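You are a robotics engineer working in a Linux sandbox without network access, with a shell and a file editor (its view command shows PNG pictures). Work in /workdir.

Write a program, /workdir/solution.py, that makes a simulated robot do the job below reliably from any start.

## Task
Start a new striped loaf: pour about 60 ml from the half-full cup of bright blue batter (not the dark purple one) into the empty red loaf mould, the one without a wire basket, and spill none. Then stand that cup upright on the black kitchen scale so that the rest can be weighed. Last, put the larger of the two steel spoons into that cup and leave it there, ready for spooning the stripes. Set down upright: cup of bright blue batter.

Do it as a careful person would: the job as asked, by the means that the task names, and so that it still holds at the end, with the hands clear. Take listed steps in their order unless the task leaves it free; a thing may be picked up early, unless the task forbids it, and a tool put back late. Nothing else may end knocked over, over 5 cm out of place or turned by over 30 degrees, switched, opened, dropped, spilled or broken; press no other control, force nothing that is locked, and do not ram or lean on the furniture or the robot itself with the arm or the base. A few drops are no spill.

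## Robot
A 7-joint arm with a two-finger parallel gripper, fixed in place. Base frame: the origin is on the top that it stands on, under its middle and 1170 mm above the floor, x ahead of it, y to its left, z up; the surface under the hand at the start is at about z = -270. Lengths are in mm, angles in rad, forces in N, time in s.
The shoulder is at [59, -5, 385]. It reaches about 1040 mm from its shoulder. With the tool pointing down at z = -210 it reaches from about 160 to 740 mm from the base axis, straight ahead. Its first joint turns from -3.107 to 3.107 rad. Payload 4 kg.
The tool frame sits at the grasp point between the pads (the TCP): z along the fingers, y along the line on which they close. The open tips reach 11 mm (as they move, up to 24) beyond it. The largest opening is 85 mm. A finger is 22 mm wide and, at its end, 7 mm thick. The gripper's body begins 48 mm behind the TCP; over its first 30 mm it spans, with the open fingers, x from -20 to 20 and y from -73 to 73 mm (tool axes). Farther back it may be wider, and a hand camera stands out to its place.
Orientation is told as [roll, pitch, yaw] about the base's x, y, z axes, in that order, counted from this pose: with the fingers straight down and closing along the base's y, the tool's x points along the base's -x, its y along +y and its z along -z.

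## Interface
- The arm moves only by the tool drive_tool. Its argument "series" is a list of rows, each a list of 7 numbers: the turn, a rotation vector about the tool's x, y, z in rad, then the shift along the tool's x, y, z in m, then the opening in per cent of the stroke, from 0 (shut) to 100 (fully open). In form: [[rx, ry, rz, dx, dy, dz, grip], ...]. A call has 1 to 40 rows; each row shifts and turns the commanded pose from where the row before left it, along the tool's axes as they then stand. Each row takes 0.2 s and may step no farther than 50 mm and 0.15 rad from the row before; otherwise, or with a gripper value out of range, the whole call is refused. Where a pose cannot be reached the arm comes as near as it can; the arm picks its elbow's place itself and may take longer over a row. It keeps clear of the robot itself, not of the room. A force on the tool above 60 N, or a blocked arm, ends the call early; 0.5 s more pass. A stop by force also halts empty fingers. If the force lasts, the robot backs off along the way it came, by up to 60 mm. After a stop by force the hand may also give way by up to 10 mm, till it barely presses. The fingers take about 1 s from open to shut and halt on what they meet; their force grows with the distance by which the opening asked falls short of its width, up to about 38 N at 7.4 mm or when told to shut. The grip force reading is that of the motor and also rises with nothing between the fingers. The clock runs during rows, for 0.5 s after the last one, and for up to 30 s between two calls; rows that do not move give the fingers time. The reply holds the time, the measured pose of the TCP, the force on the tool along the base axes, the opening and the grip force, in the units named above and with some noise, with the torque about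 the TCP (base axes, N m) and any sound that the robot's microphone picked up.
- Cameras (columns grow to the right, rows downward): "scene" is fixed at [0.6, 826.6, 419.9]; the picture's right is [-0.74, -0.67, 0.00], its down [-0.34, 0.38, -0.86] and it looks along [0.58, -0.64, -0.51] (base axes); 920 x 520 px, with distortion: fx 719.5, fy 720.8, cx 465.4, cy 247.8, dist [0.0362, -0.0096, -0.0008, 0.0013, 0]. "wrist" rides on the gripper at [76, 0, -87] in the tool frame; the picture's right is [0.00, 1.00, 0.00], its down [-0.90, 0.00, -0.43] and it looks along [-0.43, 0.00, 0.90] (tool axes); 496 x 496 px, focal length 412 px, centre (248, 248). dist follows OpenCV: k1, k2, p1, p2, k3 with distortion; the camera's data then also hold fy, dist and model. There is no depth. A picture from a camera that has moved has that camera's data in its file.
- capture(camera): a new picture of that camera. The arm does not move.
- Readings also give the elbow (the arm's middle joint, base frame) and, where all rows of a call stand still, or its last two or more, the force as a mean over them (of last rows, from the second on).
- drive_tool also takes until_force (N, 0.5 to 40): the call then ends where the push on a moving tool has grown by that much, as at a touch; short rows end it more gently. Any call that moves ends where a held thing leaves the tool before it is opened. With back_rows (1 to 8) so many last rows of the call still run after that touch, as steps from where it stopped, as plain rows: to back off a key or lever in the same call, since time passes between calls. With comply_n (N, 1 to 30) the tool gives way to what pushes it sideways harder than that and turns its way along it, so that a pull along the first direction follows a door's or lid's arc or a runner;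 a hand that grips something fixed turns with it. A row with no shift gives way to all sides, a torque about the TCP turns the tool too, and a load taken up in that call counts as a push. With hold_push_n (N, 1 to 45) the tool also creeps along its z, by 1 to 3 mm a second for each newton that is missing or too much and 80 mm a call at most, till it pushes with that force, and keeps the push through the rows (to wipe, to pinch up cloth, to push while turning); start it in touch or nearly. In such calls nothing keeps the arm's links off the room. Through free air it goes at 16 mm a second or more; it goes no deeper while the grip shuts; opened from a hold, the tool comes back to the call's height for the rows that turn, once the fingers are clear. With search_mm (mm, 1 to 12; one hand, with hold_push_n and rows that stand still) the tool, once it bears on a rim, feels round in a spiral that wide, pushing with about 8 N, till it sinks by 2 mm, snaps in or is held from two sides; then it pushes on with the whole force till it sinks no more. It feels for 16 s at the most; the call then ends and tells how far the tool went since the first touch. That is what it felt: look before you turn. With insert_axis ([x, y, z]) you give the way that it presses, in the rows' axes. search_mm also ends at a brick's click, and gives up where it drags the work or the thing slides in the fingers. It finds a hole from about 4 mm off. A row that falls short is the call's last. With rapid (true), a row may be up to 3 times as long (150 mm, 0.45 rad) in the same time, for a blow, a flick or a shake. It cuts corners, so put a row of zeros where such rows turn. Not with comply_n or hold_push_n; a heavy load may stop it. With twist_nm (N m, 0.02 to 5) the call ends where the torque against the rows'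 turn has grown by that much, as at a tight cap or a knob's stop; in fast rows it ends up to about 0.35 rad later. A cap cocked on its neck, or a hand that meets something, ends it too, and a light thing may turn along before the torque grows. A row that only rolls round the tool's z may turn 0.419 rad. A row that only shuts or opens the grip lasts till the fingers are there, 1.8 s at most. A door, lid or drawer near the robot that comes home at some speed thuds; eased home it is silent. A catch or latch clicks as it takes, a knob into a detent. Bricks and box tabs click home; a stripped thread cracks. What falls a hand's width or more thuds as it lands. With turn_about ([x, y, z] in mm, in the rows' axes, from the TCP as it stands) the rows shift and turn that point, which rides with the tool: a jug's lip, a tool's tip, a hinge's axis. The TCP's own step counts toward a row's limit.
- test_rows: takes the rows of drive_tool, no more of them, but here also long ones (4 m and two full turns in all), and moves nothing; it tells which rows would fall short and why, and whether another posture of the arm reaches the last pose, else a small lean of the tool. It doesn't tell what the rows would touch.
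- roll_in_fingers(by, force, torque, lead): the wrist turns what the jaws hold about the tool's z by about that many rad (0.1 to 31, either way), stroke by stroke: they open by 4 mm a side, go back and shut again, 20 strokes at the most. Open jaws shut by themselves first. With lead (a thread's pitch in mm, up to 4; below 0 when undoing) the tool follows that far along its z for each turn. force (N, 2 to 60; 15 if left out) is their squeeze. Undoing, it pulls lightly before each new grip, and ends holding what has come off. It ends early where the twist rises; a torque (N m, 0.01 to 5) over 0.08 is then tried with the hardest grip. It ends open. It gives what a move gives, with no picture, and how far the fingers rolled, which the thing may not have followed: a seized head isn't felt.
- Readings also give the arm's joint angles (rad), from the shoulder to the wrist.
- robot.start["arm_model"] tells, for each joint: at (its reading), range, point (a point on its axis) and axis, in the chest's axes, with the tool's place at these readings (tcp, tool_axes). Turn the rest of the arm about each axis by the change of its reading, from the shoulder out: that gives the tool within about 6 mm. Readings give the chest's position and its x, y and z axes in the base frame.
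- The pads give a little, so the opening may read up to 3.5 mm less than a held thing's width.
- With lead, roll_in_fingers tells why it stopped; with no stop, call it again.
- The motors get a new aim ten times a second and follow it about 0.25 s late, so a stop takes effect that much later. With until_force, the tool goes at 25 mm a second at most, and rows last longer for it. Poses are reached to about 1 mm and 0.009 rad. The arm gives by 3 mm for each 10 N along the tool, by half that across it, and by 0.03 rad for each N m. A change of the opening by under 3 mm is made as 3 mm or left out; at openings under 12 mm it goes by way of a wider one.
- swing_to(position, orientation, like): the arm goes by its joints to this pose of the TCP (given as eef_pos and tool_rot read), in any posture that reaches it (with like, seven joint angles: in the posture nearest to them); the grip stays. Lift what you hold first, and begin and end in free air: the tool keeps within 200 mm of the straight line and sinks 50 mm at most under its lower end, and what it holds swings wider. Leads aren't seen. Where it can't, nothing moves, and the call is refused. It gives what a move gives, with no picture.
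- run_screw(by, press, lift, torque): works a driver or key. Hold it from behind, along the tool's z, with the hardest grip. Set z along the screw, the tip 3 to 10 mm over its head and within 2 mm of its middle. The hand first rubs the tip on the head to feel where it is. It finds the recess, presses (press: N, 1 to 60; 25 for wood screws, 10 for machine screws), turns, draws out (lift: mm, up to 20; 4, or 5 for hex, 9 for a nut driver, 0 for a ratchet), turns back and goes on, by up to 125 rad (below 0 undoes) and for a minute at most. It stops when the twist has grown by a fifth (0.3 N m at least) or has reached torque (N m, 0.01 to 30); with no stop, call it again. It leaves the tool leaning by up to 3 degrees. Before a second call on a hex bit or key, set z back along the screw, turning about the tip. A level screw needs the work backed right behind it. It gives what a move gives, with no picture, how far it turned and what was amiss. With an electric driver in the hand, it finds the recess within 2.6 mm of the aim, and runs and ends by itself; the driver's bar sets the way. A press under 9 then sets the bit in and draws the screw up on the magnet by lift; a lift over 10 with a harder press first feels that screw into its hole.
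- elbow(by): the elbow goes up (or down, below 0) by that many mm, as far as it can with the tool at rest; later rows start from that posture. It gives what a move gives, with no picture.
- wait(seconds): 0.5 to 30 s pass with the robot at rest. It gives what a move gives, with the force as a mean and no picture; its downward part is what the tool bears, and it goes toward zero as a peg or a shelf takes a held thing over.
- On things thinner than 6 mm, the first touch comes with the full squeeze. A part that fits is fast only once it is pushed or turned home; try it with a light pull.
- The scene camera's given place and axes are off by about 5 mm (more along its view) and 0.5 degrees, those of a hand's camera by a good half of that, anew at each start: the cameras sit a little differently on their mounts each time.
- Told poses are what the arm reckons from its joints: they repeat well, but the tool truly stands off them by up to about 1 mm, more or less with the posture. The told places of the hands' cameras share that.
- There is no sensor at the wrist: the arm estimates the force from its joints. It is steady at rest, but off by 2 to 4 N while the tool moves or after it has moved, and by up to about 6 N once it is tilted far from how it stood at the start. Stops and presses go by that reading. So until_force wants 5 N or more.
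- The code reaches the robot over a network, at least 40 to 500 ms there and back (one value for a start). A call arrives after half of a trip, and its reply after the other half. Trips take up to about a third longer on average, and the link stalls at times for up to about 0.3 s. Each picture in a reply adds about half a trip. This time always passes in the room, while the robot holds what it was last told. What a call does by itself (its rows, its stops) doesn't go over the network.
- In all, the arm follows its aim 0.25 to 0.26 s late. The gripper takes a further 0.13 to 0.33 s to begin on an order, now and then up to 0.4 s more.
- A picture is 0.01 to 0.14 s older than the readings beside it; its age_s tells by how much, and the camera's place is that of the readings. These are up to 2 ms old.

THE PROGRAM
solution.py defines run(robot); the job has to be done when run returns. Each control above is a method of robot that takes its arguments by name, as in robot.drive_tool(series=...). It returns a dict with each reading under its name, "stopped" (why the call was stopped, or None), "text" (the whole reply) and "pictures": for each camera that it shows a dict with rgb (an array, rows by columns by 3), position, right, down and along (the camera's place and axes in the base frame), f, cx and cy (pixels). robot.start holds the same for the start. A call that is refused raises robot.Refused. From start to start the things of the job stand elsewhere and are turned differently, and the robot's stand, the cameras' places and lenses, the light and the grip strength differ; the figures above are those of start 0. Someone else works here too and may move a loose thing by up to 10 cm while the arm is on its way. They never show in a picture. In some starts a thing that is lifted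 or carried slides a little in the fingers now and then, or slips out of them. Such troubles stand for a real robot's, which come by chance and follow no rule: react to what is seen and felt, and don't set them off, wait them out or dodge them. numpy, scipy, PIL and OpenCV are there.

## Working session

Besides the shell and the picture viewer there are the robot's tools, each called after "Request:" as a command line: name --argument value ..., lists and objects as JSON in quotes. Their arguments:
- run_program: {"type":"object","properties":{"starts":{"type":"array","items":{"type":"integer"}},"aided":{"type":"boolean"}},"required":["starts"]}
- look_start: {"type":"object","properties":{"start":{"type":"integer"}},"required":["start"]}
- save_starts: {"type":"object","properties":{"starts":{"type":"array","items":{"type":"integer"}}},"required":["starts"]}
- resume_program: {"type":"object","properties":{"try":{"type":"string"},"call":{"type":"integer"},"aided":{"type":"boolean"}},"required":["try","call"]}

Start 0 reads:
clock: 0.0
eef_pos: [751.6, 39.6, 139.7]
tool_rot: [0.0, -0.002, -0.002]
wrist_force: [0.0, 0.0, 0.0]
moment: [0.0, 0.0, 0.0]
finger_gap: 85.1
grasp_force: 0.1
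joint angles: [-0.157, 1.323, -0.929, 0.646, 0.904, 1.415, 2.789]
elbow: [460.2, -71.9, 492.8]
chest position: [-0.1, -0.1, 384.8]
chest axes: [[1.0, -0.0004, 0.0], [0.0004, 1.0, 0.0], [0.0, 0.0, 1.0]]
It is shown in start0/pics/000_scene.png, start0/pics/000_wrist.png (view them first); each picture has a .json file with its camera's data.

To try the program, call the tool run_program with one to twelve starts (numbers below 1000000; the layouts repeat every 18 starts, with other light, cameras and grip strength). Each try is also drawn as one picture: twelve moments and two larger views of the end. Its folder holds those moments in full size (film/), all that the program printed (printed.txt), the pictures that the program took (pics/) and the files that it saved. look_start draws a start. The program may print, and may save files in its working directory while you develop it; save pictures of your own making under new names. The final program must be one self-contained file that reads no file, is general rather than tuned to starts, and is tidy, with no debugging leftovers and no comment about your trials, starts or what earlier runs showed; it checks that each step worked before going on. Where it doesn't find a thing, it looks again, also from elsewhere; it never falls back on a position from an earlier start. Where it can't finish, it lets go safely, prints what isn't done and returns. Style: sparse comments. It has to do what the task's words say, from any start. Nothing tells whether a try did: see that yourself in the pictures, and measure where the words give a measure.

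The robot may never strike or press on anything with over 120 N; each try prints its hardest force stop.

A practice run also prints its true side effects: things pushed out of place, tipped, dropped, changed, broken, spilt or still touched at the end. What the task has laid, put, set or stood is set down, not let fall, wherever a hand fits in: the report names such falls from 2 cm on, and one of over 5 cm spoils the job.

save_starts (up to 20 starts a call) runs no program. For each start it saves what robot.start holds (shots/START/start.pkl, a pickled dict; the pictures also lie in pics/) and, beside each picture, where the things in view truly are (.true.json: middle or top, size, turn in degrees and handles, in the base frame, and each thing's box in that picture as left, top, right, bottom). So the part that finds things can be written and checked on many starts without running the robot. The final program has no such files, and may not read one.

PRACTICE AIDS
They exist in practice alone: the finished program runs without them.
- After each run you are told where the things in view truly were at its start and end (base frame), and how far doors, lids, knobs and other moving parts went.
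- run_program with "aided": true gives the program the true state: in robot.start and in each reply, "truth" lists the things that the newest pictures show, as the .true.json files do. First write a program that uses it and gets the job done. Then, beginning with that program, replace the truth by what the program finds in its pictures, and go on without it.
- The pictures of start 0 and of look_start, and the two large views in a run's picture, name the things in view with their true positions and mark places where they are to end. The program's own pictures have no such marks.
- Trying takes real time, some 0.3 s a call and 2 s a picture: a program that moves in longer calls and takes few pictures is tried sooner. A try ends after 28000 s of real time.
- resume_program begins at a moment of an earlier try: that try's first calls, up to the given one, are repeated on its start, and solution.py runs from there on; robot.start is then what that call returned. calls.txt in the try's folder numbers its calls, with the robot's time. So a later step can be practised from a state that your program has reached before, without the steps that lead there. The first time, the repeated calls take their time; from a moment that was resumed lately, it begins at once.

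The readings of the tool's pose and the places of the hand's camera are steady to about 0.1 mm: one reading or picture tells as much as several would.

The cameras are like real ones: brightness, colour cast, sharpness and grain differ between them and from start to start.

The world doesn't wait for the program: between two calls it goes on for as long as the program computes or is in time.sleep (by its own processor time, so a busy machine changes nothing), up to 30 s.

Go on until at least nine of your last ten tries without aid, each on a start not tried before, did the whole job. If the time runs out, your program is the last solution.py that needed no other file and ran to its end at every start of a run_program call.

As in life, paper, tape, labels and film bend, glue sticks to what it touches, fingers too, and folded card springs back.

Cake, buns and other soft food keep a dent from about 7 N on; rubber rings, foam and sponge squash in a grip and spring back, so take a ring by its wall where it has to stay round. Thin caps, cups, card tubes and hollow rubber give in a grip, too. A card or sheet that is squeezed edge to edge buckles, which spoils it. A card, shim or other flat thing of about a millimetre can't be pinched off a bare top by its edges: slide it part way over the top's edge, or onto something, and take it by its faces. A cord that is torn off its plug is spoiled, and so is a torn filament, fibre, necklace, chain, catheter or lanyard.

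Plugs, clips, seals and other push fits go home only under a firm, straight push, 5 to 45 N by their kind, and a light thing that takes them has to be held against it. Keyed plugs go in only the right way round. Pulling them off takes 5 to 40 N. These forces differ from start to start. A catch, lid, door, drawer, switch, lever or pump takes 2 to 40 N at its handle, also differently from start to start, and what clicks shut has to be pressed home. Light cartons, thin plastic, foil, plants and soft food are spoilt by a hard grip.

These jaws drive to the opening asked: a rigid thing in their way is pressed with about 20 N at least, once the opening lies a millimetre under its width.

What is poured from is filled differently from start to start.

```bash
cd /workdir; ls -laR . | head -50; cat start0/pics/*.json; nproc; python3 --version
```

```text
.:
total 16
drwxr-xr-x  4 agent agent 4096 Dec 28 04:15 .
drwxr-xr-x 22 root  root  4096 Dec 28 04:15 ..
drwxr-xr-x  2 agent agent 4096 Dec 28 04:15 pics
drwxr-xr-x  3 agent agent 4096 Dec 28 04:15 start0

./pics:
total 8
drwxr-xr-x 2 agent agent 4096 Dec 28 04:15 .
drwxr-xr-x 4 agent agent 4096 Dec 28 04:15 ..

./start0:
total 12
drwxr-xr-x 3 agent agent 4096 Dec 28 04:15 .
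drwxr-xr-x 4 agent agent 4096 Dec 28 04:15 ..
drwxr-xr-x 2 agent agent 4096 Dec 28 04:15 pics

./start0/pics:
total 1124
drwxr-xr-x 2 agent agent   4096 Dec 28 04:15 .
drwxr-xr-x 3 agent agent   4096 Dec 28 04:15 ..
-rw-r--r-- 1 agent agent    272 Jan  1  1970 000_scene.json
-rw-r--r-- 1 agent agent 746678 Jan  1  1970 000_scene.png
-rw-r--r-- 1 agent agent    193 Jan  1  1970 000_wrist.json
-rw-r--r-- 1 agent agent 384227 Jan  1  1970 000_wrist.png
{"position": [0.6, 826.6, 419.9], "right": [-0.7434, -0.6688, 0.0], "down": [-0.3387, 0.3765, -0.8623], "along": [0.5767, -0.641, -0.5065], "f": 719.5, "cx": 465.4, "cy": 247.8, "fy": 720.8, "dist": [0.0362, -0.0096, -0.0008, 0.0013, 0], "model": "radial", "age_s": 0.082}{"position": [675.4, 38.5, 226.6], "right": [0.0004, 1.0, -0.0002], "down": [0.9026, -0.0003, 0.4304], "along": [0.4304, -0.0003, -0.9026], "f": 411.8, "cx": 248.0, "cy": 248.0, "age_s": 0.035}2
Python 3.13.15
```

View /workdir/start0/pics/000_scene.png

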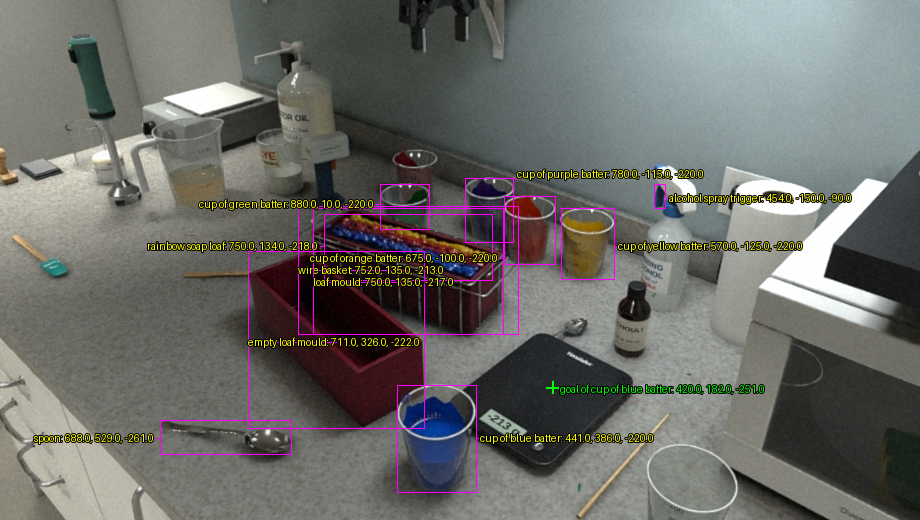

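View /workdir/start0/pics/000_wrist.png

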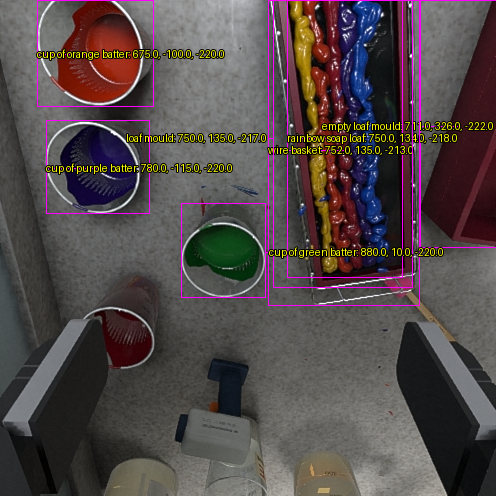

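Request:
save_starts --starts '[0,1,2,3,4,5,6,7,8,9,10,11,12,13,14,15,16,17]'

```text
shots/0: start.pkl, pics/000_scene.true.json, pics/000_wrist.true.json
shots/1: start.pkl, pics/000_scene.true.json, pics/000_wrist.true.json
shots/2: start.pkl, pics/000_scene.true.json, pics/000_wrist.true.json
shots/3: start.pkl, pics/000_scene.true.json, pics/000_wrist.true.json
shots/4: start.pkl, pics/000_scene.true.json, pics/000_wrist.true.json
shots/5: start.pkl, pics/000_scene.true.json, pics/000_wrist.true.json
shots/6: start.pkl, pics/000_scene.true.json, pics/000_wrist.true.json
shots/7: start.pkl, pics/000_scene.true.json, pics/000_wrist.true.json
shots/8: start.pkl, pics/000_scene.true.json, pics/000_wrist.true.json
shots/9: start.pkl, pics/000_scene.true.json, pics/000_wrist.true.json
shots/10: start.pkl, pics/000_scene.true.json, pics/000_wrist.true.json
shots/11: start.pkl, pics/000_scene.true.json, pics/000_wrist.true.json
shots/12: start.pkl, pics/000_scene.true.json, pics/000_wrist.true.json
shots/13: start.pkl, pics/000_scene.true.json, pics/000_wrist.true.json
shots/14: start.pkl, pics/000_scene.true.json, pics/000_wrist.true.json
shots/15: start.pkl, pics/000_scene.true.json, pics/000_wrist.true.json
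shots/16: start.pkl, pics/000_scene.true.json, pics/000_wrist.true.json
shots/17: start.pkl, pics/000_scene.true.json, pics/000_wrist.true.json
```

```bash
cd /workdir; ls shots/0 shots/0/pics; cat shots/0/pics/000_scene.true.json; echo; python3 -c "
import pickle
d=pickle.load(open('shots/0/start.pkl','rb'))
for k,v in d.items():
    if k=='pictures':
        for c,p in v.items(): print(c,{a:(b if a!='rgb' else b.shape) for a,b in p.items()})
    else: print(k,v)
"; python3 -c "import cv2,scipy,numpy;print(cv2.__version__,scipy.__version__,numpy.__version__)"; pip list 2>/dev/null
```

```text
shots/0:
pics
start.pkl

shots/0/pics:
000_scene.json
000_scene.png
000_scene.true.json
000_wrist.json
000_wrist.png
000_wrist.true.json
{"time_s": 0.0, "things": [{"name": "cup of blue batter", "centre": [441.0, 386.0, -220.0], "size": [88.0, 86.0, 100.0], "yaw": -55.0, "tilt": 0, "foot_top_z": [-270.0, -170.0], "box": [397, 385, 476, 492]}, {"name": "empty loaf mould", "centre": [711.0, 326.0, -222.0], "size": [308.0, 104.0, 95.0], "yaw": 172.0, "tilt": 0, "foot_top_z": [-270.0, -175.0], "box": [248, 251, 424, 428]}, {"name": "kitchen scale pan", "top": [420.0, 182.0, -251.0], "size": [146.0, 140.0], "yaw": 180.0}, {"name": "spoon", "centre": [688.0, 529.0, -261.0], "size": [189.0, 39.0, 18.0], "yaw": -154.0, "tilt": 0, "foot_top_z": [-270.0, -252.0], "handles": [[712.0, 540.0, -262.0]], "box": [160, 420, 291, 454]}, {"name": "rainbow soap loaf", "centre": [750.0, 134.0, -218.0], "corners": [[614.0, 64.0, -228.0], [903.0, 120.0, -228.0], [886.0, 205.0, -228.0], [597.0, 150.0, -228.0]], "top_z": -169.0, "box": [324, 214, 492, 280]}, {"name": "wire basket", "centre": [752.0, 135.0, -213.0], "size": [370.0, 118.0, 114.0], "yaw": -169.0, "tilt": 0, "foot_top_z": [-270.0, -156.0], "handles":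 [[914.0, 173.0, -157.0], [577.0, 107.0, -157.0]], "box": [298, 206, 518, 334]}, {"name": "loaf mould", "centre": [750.0, 135.0, -217.0], "size": [308.0, 104.0, 95.0], "yaw": -169.0, "tilt": 0, "foot_top_z": [-264.0, -169.0], "box": [313, 208, 503, 334]}, {"name": "cup of green batter", "centre": [880.0, 10.0, -220.0], "size": [88.0, 86.0, 100.0], "yaw": 180.0, "tilt": 0, "foot_top_z": [-270.0, -170.0], "box": [380, 184, 429, 229]}, {"name": "cup of purple batter", "centre": [780.0, -115.0, -220.0], "size": [88.0, 86.0, 100.0], "yaw": -165.0, "tilt": 0, "foot_top_z": [-270.0, -170.0], "box": [465, 178, 513, 242]}, {"name": "cup of orange batter", "centre": [675.0, -100.0, -220.0], "size": [88.0, 86.0, 100.0], "yaw": 170.0, "tilt": 0, "foot_top_z": [-270.0, -170.0], "box": [504, 196, 555, 264]}, {"name": "alcohol spray trigger", "centre": [454.0, -150.0, -90.0], "handles": [[460.0, -153.0, -96.0]], "moves": "turns", "axis": [0.5, 0.87, 0.0], "pivot": [450.0, -148.0, -68.0], "now": -0.0, "shut_open": [0.0, 20.0], "box": [654, 184, 665, 208]}, {"name": "cup of yellow batter", "centre": [570.0, -125.0, -220.0], "size": [88.0, 86.0, 100.0], "yaw": -175.0, "tilt": 0, "foot_top_z": [-270.0, -170.0], "box": [561, 208, 614, 279]}]}
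stopped None
text clock: 0.0
eef_pos: [751.6, 39.6, 139.7]
tool_rot: [0.0, -0.002, -0.002]
wrist_force: [0.0, 0.0, 0.0]
moment: [0.0, 0.0, 0.0]
finger_gap: 85.1
grasp_force: 0.1
joint angles: [-0.157, 1.323, -0.929, 0.646, 0.904, 1.415, 2.789]
elbow: [460.2, -71.9, 492.8]
chest position: [-0.1, -0.1, 384.8]
chest axes: [[1.0, -0.0004, 0.0], [0.0004, 1.0, 0.0], [0.0, 0.0, 1.0]]
clock 0.0
eef_pos [751.6, 39.6, 139.7]
tool_rot [0.0, -0.002, -0.002]
wrist_force [0.0, 0.0, 0.0]
moment [0.0, 0.0, 0.0]
finger_gap 85.1
grasp_force 0.1
joint angles [-0.157, 1.323, -0.929, 0.646, 0.904, 1.415, 2.789]
elbow [460.2, -71.9, 492.8]
chest position [-0.1, -0.1, 384.8]
chest axes [[1.0, -0.0004, 0.0], [0.0004, 1.0, 0.0], [0.0, 0.0, 1.0]]
scene {'position': array([6.000e-01, 8.266e+02, 4.199e+02]), 'right': array([-0.7434, -0.6688,  0.    ]), 'down': array([-0.3387,  0.3765, -0.8623]), 'along': array([ 0.5767, -0.641 , -0.5065]), 'f': 719.5, 'cx': 465.4, 'cy': 247.8, 'fy': 720.8, 'dist': array([ 0.0362, -0.0096, -0.0008,  0.0013,  0.    ]), 'model': 'radial', 'age_s': 0.082, 'rgb': (520, 920, 3)}
wrist {'position': array([675.4,  38.5, 226.6]), 'right': array([ 4.e-04,  1.e+00, -2.e-04]), 'down': array([ 9.026e-01, -3.000e-04,  4.304e-01]), 'along': array([ 4.304e-01, -3.000e-04, -9.026e-01]), 'f': 411.8, 'cx': 248.0, 'cy': 248.0, 'age_s': 0.035, 'rgb': (496, 496, 3)}
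arm_model {'at': [-0.1576, 1.32383, -0.92886, 0.64525, 0.90408, 1.41511, 2.78869], 'range': [[-3.05433, 3.05433], [-2.19911, 2.19911], [-3.05433, 3.05433], [0.03491, 2.53073], [-3.05433, 3.05433], [-2.04204, 2.04204], [-3.05433, 3.05433]], 'point': [[60.0, 0.0, -128.3], [59.2, -5.3, 0.0], [259.6, -43.6, 51.5], [460.5, -71.7, 107.9], [653.2, 3.2, 80.7], [751.4, 39.4, 64.4], [751.5, 39.7, -103.0]], 'axis': [[0.0, 0.0, 1.0], [0.157, 0.9876, 0.0], [-0.9576, 0.1522, -0.2445], [-0.0994, 0.6221, 0.7766], [-0.9277, -0.3403, 0.1539], [-0.3443, 0.9388, 0.0002], [-0.0011, -0.0006, 1.0]], 'slides': [False, False, False, False, False, False, False], 'tcp': [751.6, 39.8, -245.1], 'tool_axes': [[-1.0, 0.0014, -0.0011], [0.0014, 1.0, 0.0006], [0.0011, 0.0006, -1.0]]}
4.12.0 1.16.1 2.3.5
```

```bash
cd /workdir; mkdir -p dev; cat > dev/mont.py <<'E'
import pickle,numpy as np,cv2
for j in range(5):
    ims=[]
    for s in range(j*4,j*4+4):
        if s<18:
            im=pickle.load(open(f'shots/{s}/start.pkl','rb'))['pictures']['scene']['rgb'][:,:,::-1].copy()
            cv2.putText(im,str(s),(10,30),0,1,(0,255,255),2)
        else: im=np.zeros_like(ims[0])
        ims.append(im)
    cv2.imwrite(f'dev/m{j}.png',np.vstack([np.hstack(ims[:2]),np.hstack(ims[2:])]))
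E
python3 dev/mont.py
```

```text
(no output)
```

View /workdir/dev/m0.png

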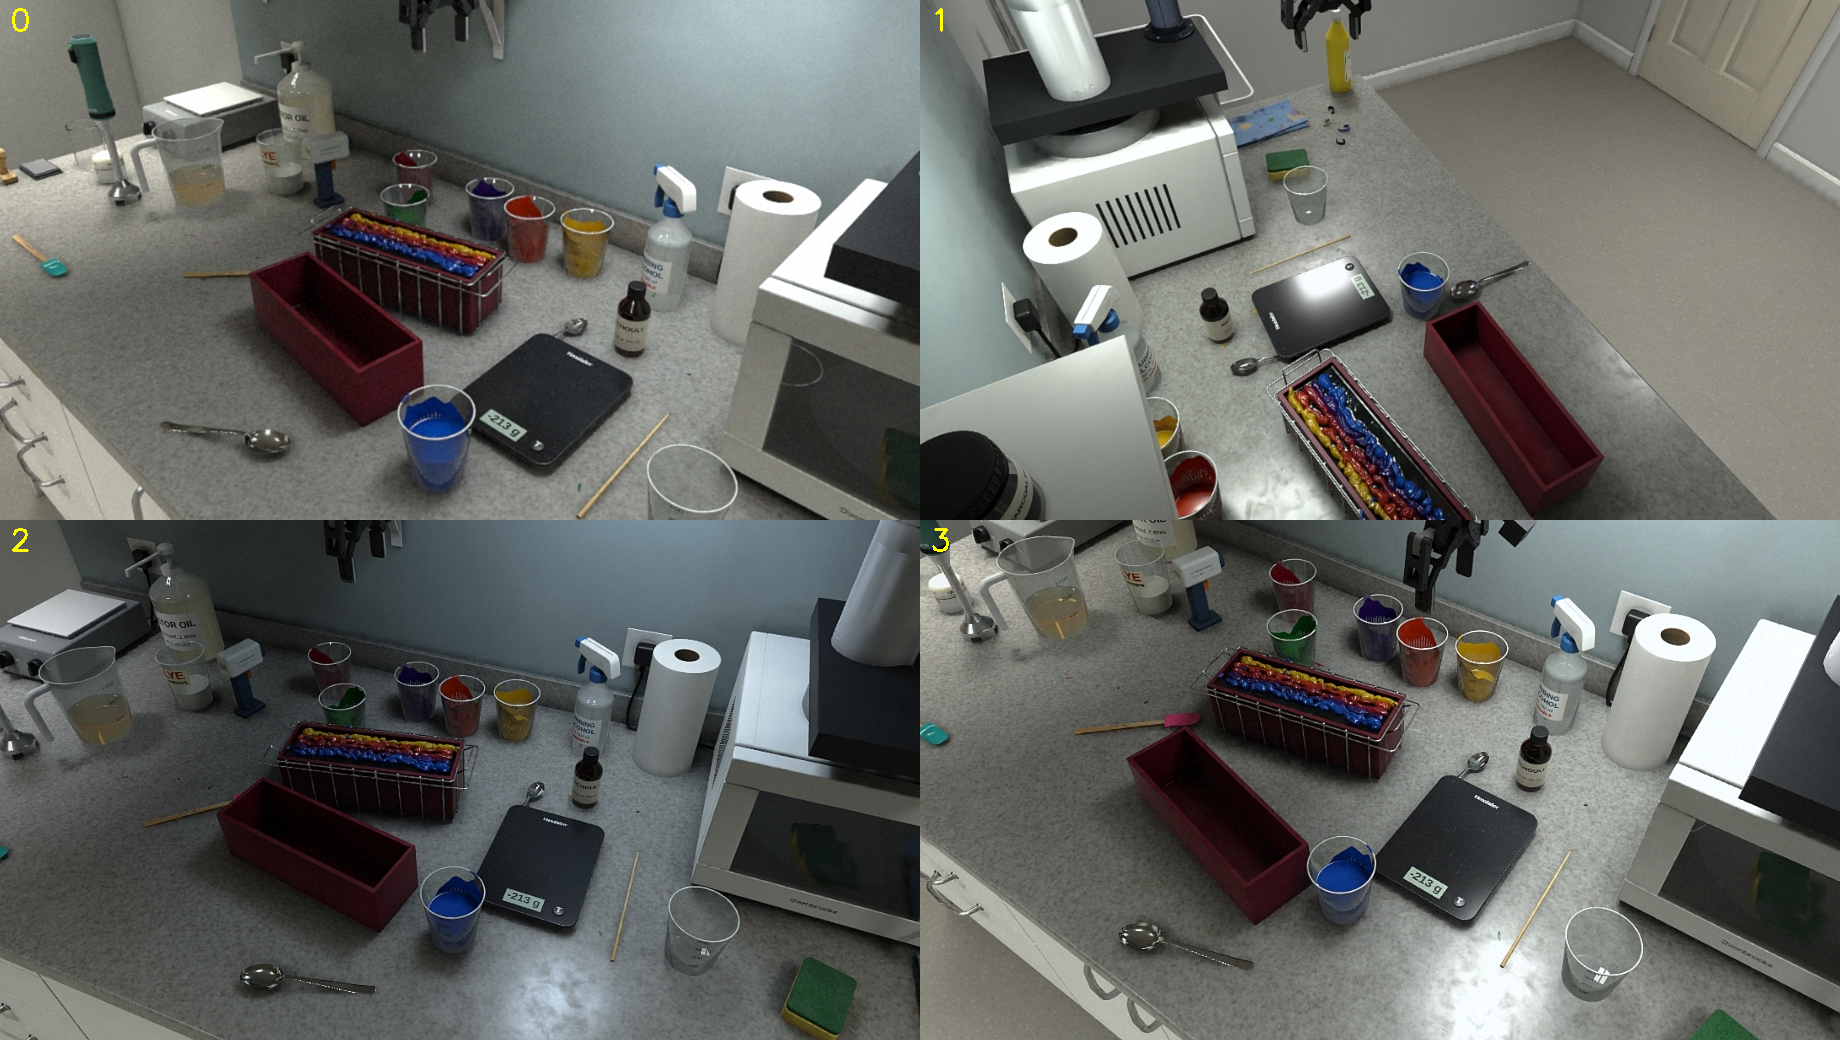

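View /workdir/dev/m1.png

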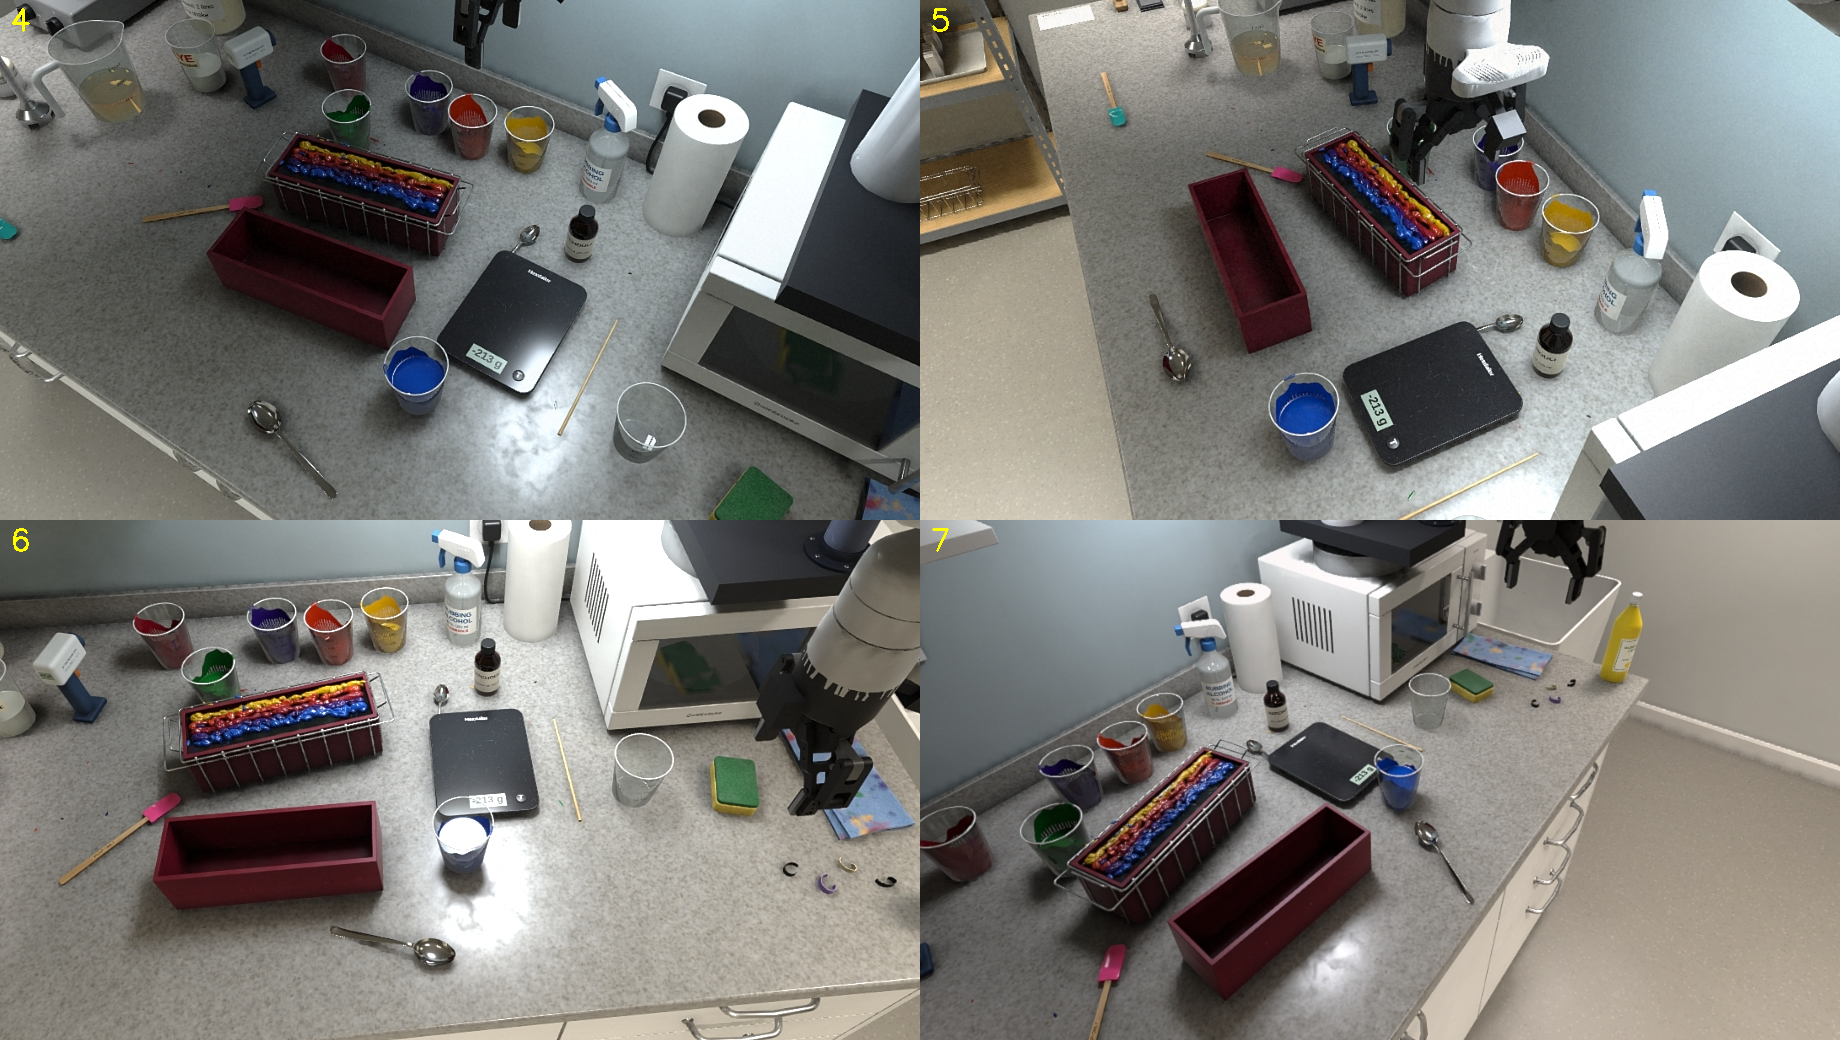

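View /workdir/dev/m2.png

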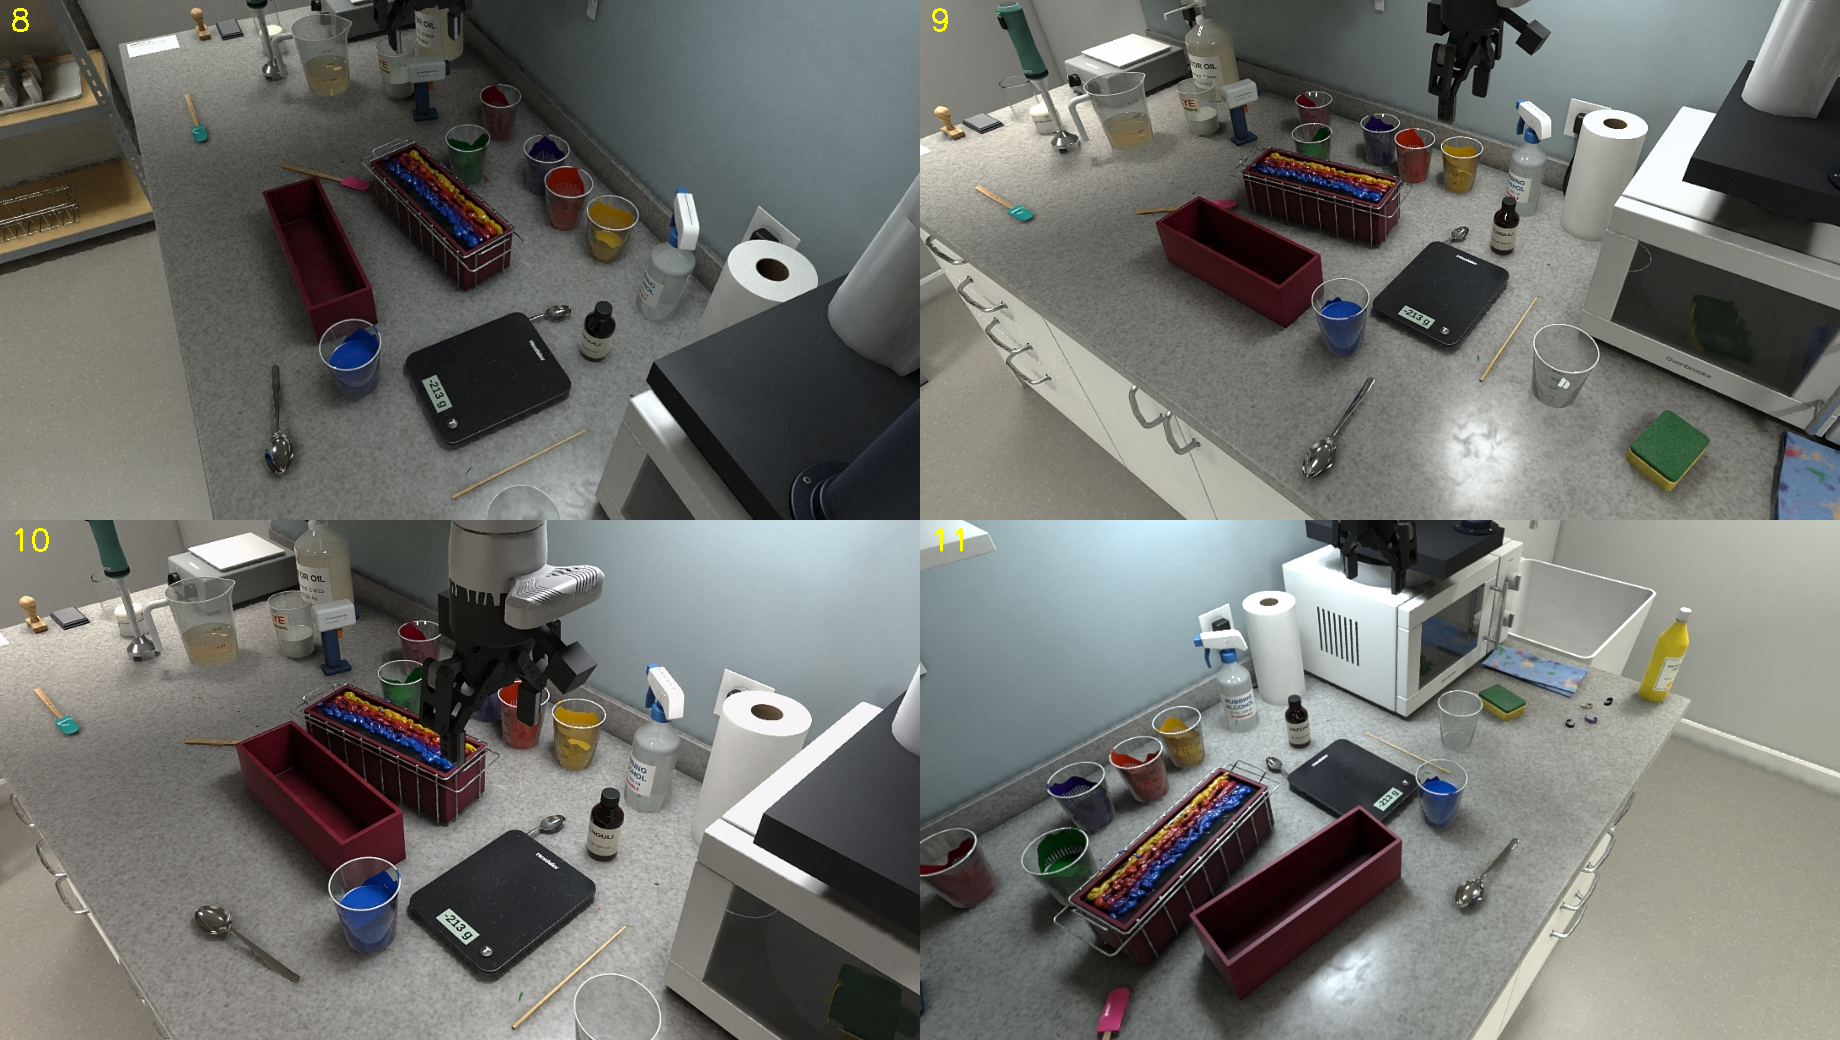

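View /workdir/dev/m3.png

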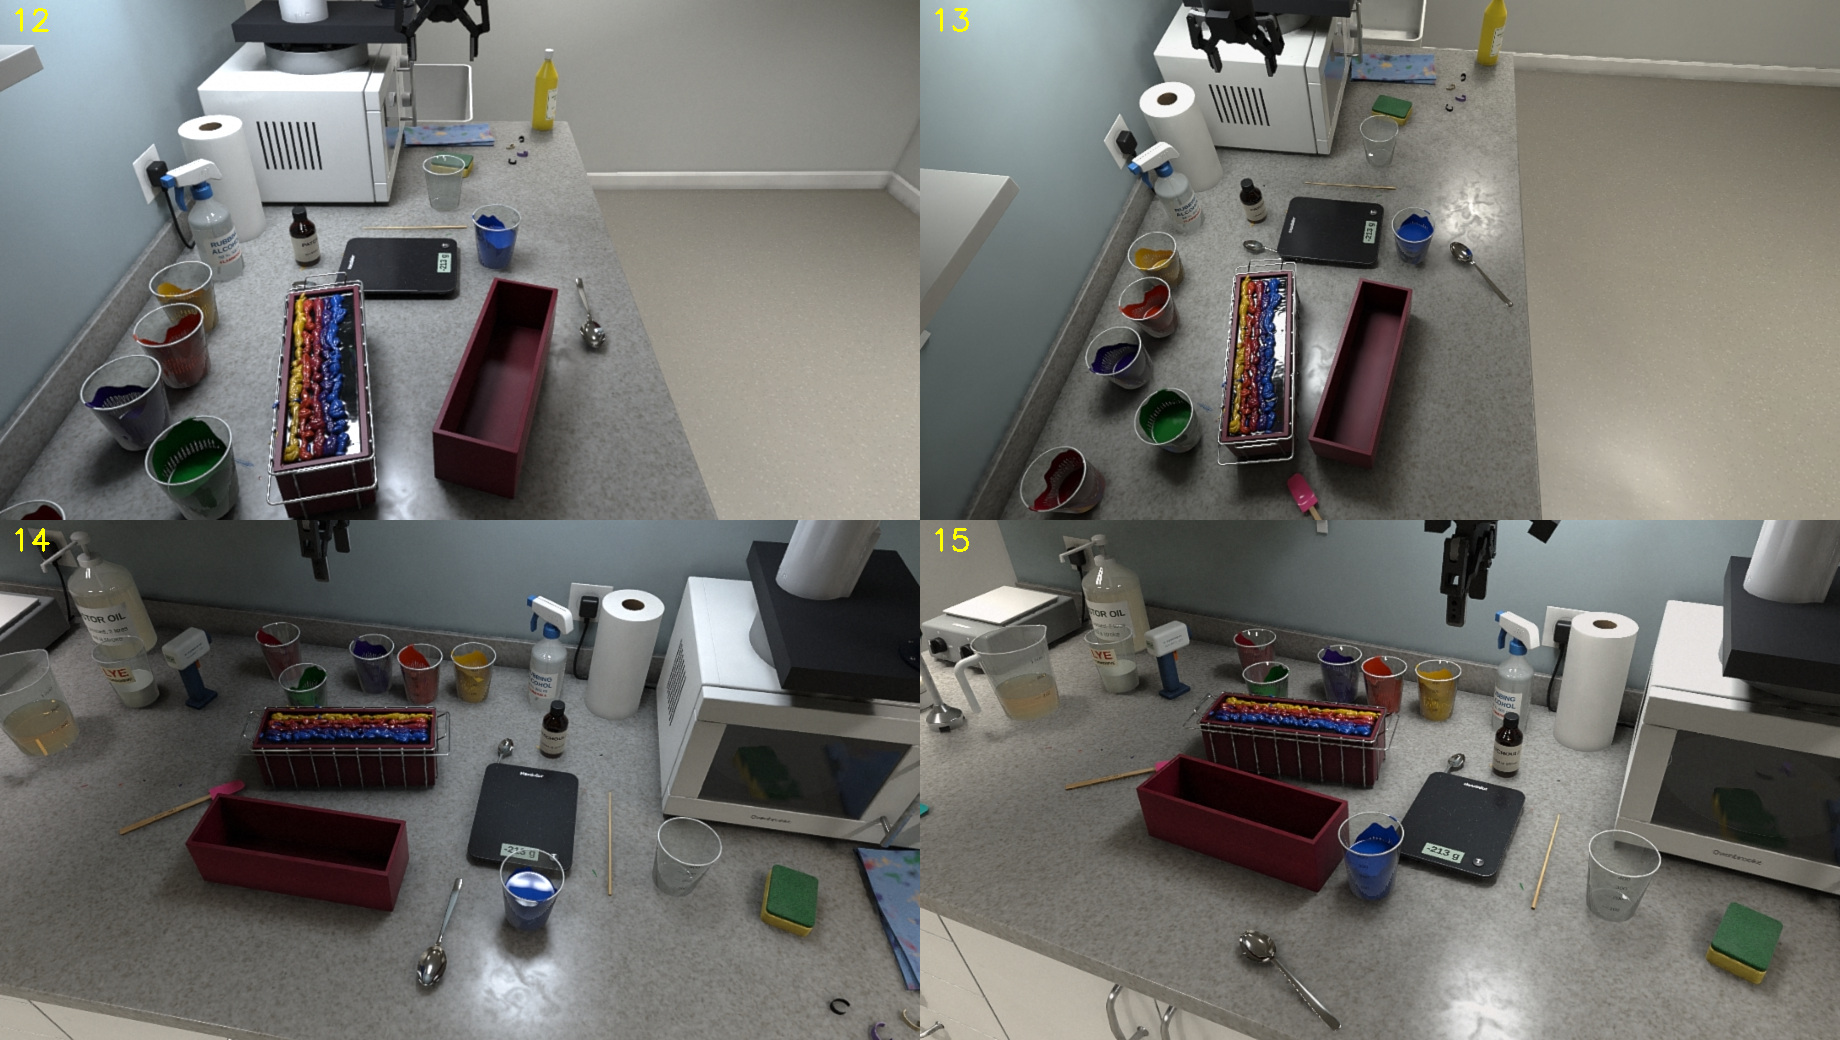

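```bash
cd /workdir; cat > dev/tab.py <<'E'
import pickle,json,numpy as np
for s in range(18):
    d=pickle.load(open(f'shots/{s}/start.pkl','rb'))
    t={x['name']:x for x in json.load(open(f'shots/{s}/pics/000_scene.true.json'))['things']}
    sc=d['pictures']['scene']
    o=f"{s} eef{d['eef_pos']} cam{np.round(sc['position']).astype(int)} f{sc['f']:.0f} {sc['rgb'].shape[:2]}"
    for n in ['cup of blue batter','empty loaf mould','kitchen scale pan','spoon','wire basket']:
        x=t.get(n)
        o+=f" | {n[:7]} "+(str([int(v) for v in x.get('centre',x.get('top'))])+f" {x['yaw']:.0f}" if x else 'NONE')
    print(o)
    print('    ',[n for n in t if n not in ['cup of blue batter','empty loaf mould','kitchen scale pan','spoon','wire basket']][6:], t['cup of blue batter']['size'],t['spoon']['size'],t['empty loaf mould']['size'])
E
python3 dev/tab.py
```

```text
0 eef[751.6, 39.6, 139.7] cam[  1 827 420] f720 (520, 920) | cup of  [441, 386, -220] -55 | empty l [711, 326, -222] 172 | kitchen [420, 182, -251] 180 | spoon [688, 529, -261] -154 | wire ba [752, 135, -213] -169
     ['cup of yellow batter'] [88.0, 86.0, 100.0] [189.0, 39.0, 18.0] [308.0, 104.0, 95.0]
1 eef[161.9, 388.2, 139.4] cam[1022   35  610] f595 (520, 920) | cup of  [450, 420, -220] 180 | empty l [700, 420, -222] 180 | kitchen [370, 232, -251] 180 | spoon [460, 571, -261] -88 | wire ba NONE
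     [] [88.0, 86.0, 100.0] [189.0, 39.0, 18.0] [308.0, 104.0, 95.0]
2 eef[745.9, 99.2, 155.2] cam[268 899 550] f658 (520, 920) | cup of  [500, 370, -220] 180 | empty l [746, 334, -222] 171 | kitchen [420, 182, -251] 180 | spoon [655, 520, -261] 16 | wire ba [752, 135, -213] -169
     [] [88.0, 86.0, 100.0] [189.0, 39.0, 18.0] [308.0, 104.0, 95.0]
3 eef[505.8, 131.9, 120.3] cam[149 768 611] f720 (520, 920) | cup of  [500, 370, -220] 180 | empty l [719, 382, -222] -13 | kitchen [420, 182, -251] 180 | spoon [631, 547, -261] 20 | wire ba [752, 135, -213] -169
     ['rainbow soap loaf', 'loaf mould', 'kitchen scale tare button', 'cup of yellow batter', 'cup of orange batter'] [88.0, 86.0, 100.0] [189.0, 39.0, 18.0] [308.0, 104.0, 95.0]
4 eef[535.2, 95.8, 166.3] cam[213 704 677] f671 (520, 920) | cup of  [481, 382, -220] -28 | empty l [723, 317, -222] 8 | kitchen [420, 182, -251] 180 | spoon [589, 546, -261] -13 | wire ba [752, 135, -213] -169
     ['loaf mould', 'cup of yellow batter'] [88.0, 86.0, 100.0] [189.0, 39.0, 18.0] [308.0, 104.0, 95.0]
5 eef[471.5, 162.3, 119.7] cam[-15 465 606] f680 (520, 920) | cup of  [427, 384, -220] -62 | empty l [750, 370, -222] 180 | kitchen [420, 182, -251] 180 | spoon [680, 528, -261] -177 | wire ba [752, 135, -213] -169
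     ['alcohol spray', 'rainbow soap loaf', 'swirl stick', 'loaf mould'] [88.0, 86.0, 100.0] [189.0, 39.0, 18.0] [308.0, 104.0, 95.0]
6 eef[160.6, 518.9, 119.7] cam[512 878 657] f661 (520, 920) | cup of  [469, 373, -220] 88 | empty l [750, 370, -222] 180 | kitchen [420, 182, -251] 180 | spoon [586, 508, -261] 160 | wire ba NONE
     [] [88.0, 86.0, 100.0] [189.0, 39.0, 18.0] [308.0, 104.0, 95.0]
7 eef[249.0, 533.1, 154.5] cam[1027  819  501] f568 (520, 920) | cup of  [371, 372, -220] -91 | empty l [688, 372, -222] -5 | kitchen [370, 182, -251] 180 | spoon [454, 527, -261] -118 | wire ba NONE
     [] [88.0, 86.0, 100.0] [189.0, 39.0, 18.0] [308.0, 104.0, 95.0]
8 eef[730.4, 180.0, 120.1] cam[-83 508 578] f616 (520, 920) | cup of  [456, 434, -220] -147 | empty l [700, 420, -222] 180 | kitchen [370, 232, -251] 180 | spoon [447, 564, -261] 169 | wire ba [702, 185, -213] -169
     [] [88.0, 86.0, 100.0] [189.0, 39.0, 18.0] [308.0, 104.0, 95.0]
9 eef[397.2, 274.4, 123.6] cam[ 72 913 472] f578 (520, 920) | cup of  [500, 435, -220] 85 | empty l [750, 420, -222] 180 | kitchen [420, 232, -251] 180 | spoon [400, 564, -261] 99 | wire ba NONE
     ['teaspoon', 'alcohol spray trigger'] [88.0, 86.0, 100.0] [189.0, 39.0, 18.0] [308.0, 104.0, 95.0]
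10 eef[335.1, 315.5, 120.1] cam[-32 683 483] f699 (520, 920) | cup of  [500, 370, -220] 180 | empty l [733, 296, -222] -1 | kitchen [420, 182, -251] 180 | spoon [592, 503, -261] 13 | wire ba NONE
     [] [88.0, 86.0, 100.0] [189.0, 39.0, 18.0] [308.0, 104.0, 95.0]
11 eef[297.4, 198.9, 123.9] cam[945 732 475] f540 (520, 920) | cup of  [332, 374, -220] -10 | empty l [630, 331, -222] 171 | kitchen [370, 182, -251] 180 | spoon [387, 516, -261] -1 | wire ba NONE
     ['microwave door', 'alcohol spray trigger', 'teaspoon'] [88.0, 86.0, 100.0] [189.0, 39.0, 18.0] [308.0, 104.0, 95.0]
12 eef[357.8, 288.4, 120.0] cam[1278  324  396] f566 (520, 920) | cup of  [387, 384, -220] -157 | empty l [723, 378, -222] -17 | kitchen [420, 182, -251] 180 | spoon [541, 535, -261] -2 | wire ba NONE
     ['microwave door'] [88.0, 86.0, 100.0] [189.0, 39.0, 18.0] [308.0, 104.0, 95.0]
13 eef[369.8, 71.7, 120.1] cam[1108  391  669] f519 (520, 920) | cup of  [452, 382, -220] 77 | empty l [747, 318, -222] -8 | kitchen [420, 182, -251] 180 | spoon [497, 532, -261] -138 | wire ba NONE
     ['teaspoon', 'kitchen scale', 'kitchen scale tare button', 'swirl stick', 'microwave door', 'cup of yellow batter'] [88.0, 86.0, 100.0] [189.0, 39.0, 18.0] [308.0, 104.0, 95.0]
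14 eef[747.5, 87.8, 120.1] cam[400 904 545] f615 (520, 920) | cup of  [396, 384, -220] 46 | empty l [750, 370, -222] 180 | kitchen [420, 182, -251] 180 | spoon [513, 437, -261] 86 | wire ba [752, 135, -213] -169
     ['cup of yellow batter'] [88.0, 86.0, 100.0] [189.0, 39.0, 18.0] [308.0, 104.0, 95.0]
15 eef[421.7, 241.8, 123.9] cam[ 212 1004  435] f665 (520, 920) | cup of  [500, 370, -220] 180 | empty l [717, 359, -222] 178 | kitchen [420, 182, -251] 180 | spoon [530, 564, -261] -23 | wire ba NONE
     ['teaspoon', 'alcohol spray trigger'] [88.0, 86.0, 100.0] [189.0, 39.0, 18.0] [308.0, 104.0, 95.0]
16 eef[752.1, 20.6, 119.5] cam[-84 602 559] f624 (520, 920) | cup of  [325, 376, -220] -165 | empty l [684, 347, -222] 14 | kitchen [370, 182, -251] 180 | spoon [663, 512, -261] -161 | wire ba [702, 135, -213] -169
     ['infrared thermometer', 'trigger of the thermometer', 'cup of yellow batter', 'alcohol spray trigger'] [88.0, 86.0, 100.0] [189.0, 39.0, 18.0] [308.0, 104.0, 95.0]
17 eef[350.8, 135.7, 120.1] cam[ 17 722 511] f720 (520, 920) | cup of  [450, 370, -220] 180 | empty l [684, 357, -222] -179 | kitchen [370, 182, -251] 180 | spoon [589, 466, -261] -11 | wire ba NONE
     ['alcohol spray', 'kitchen roll', 'swirl stick', 'microwave plug', 'empty mixing cup'] [88.0, 86.0, 100.0] [189.0, 39.0, 18.0] [308.0, 104.0, 95.0]
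```

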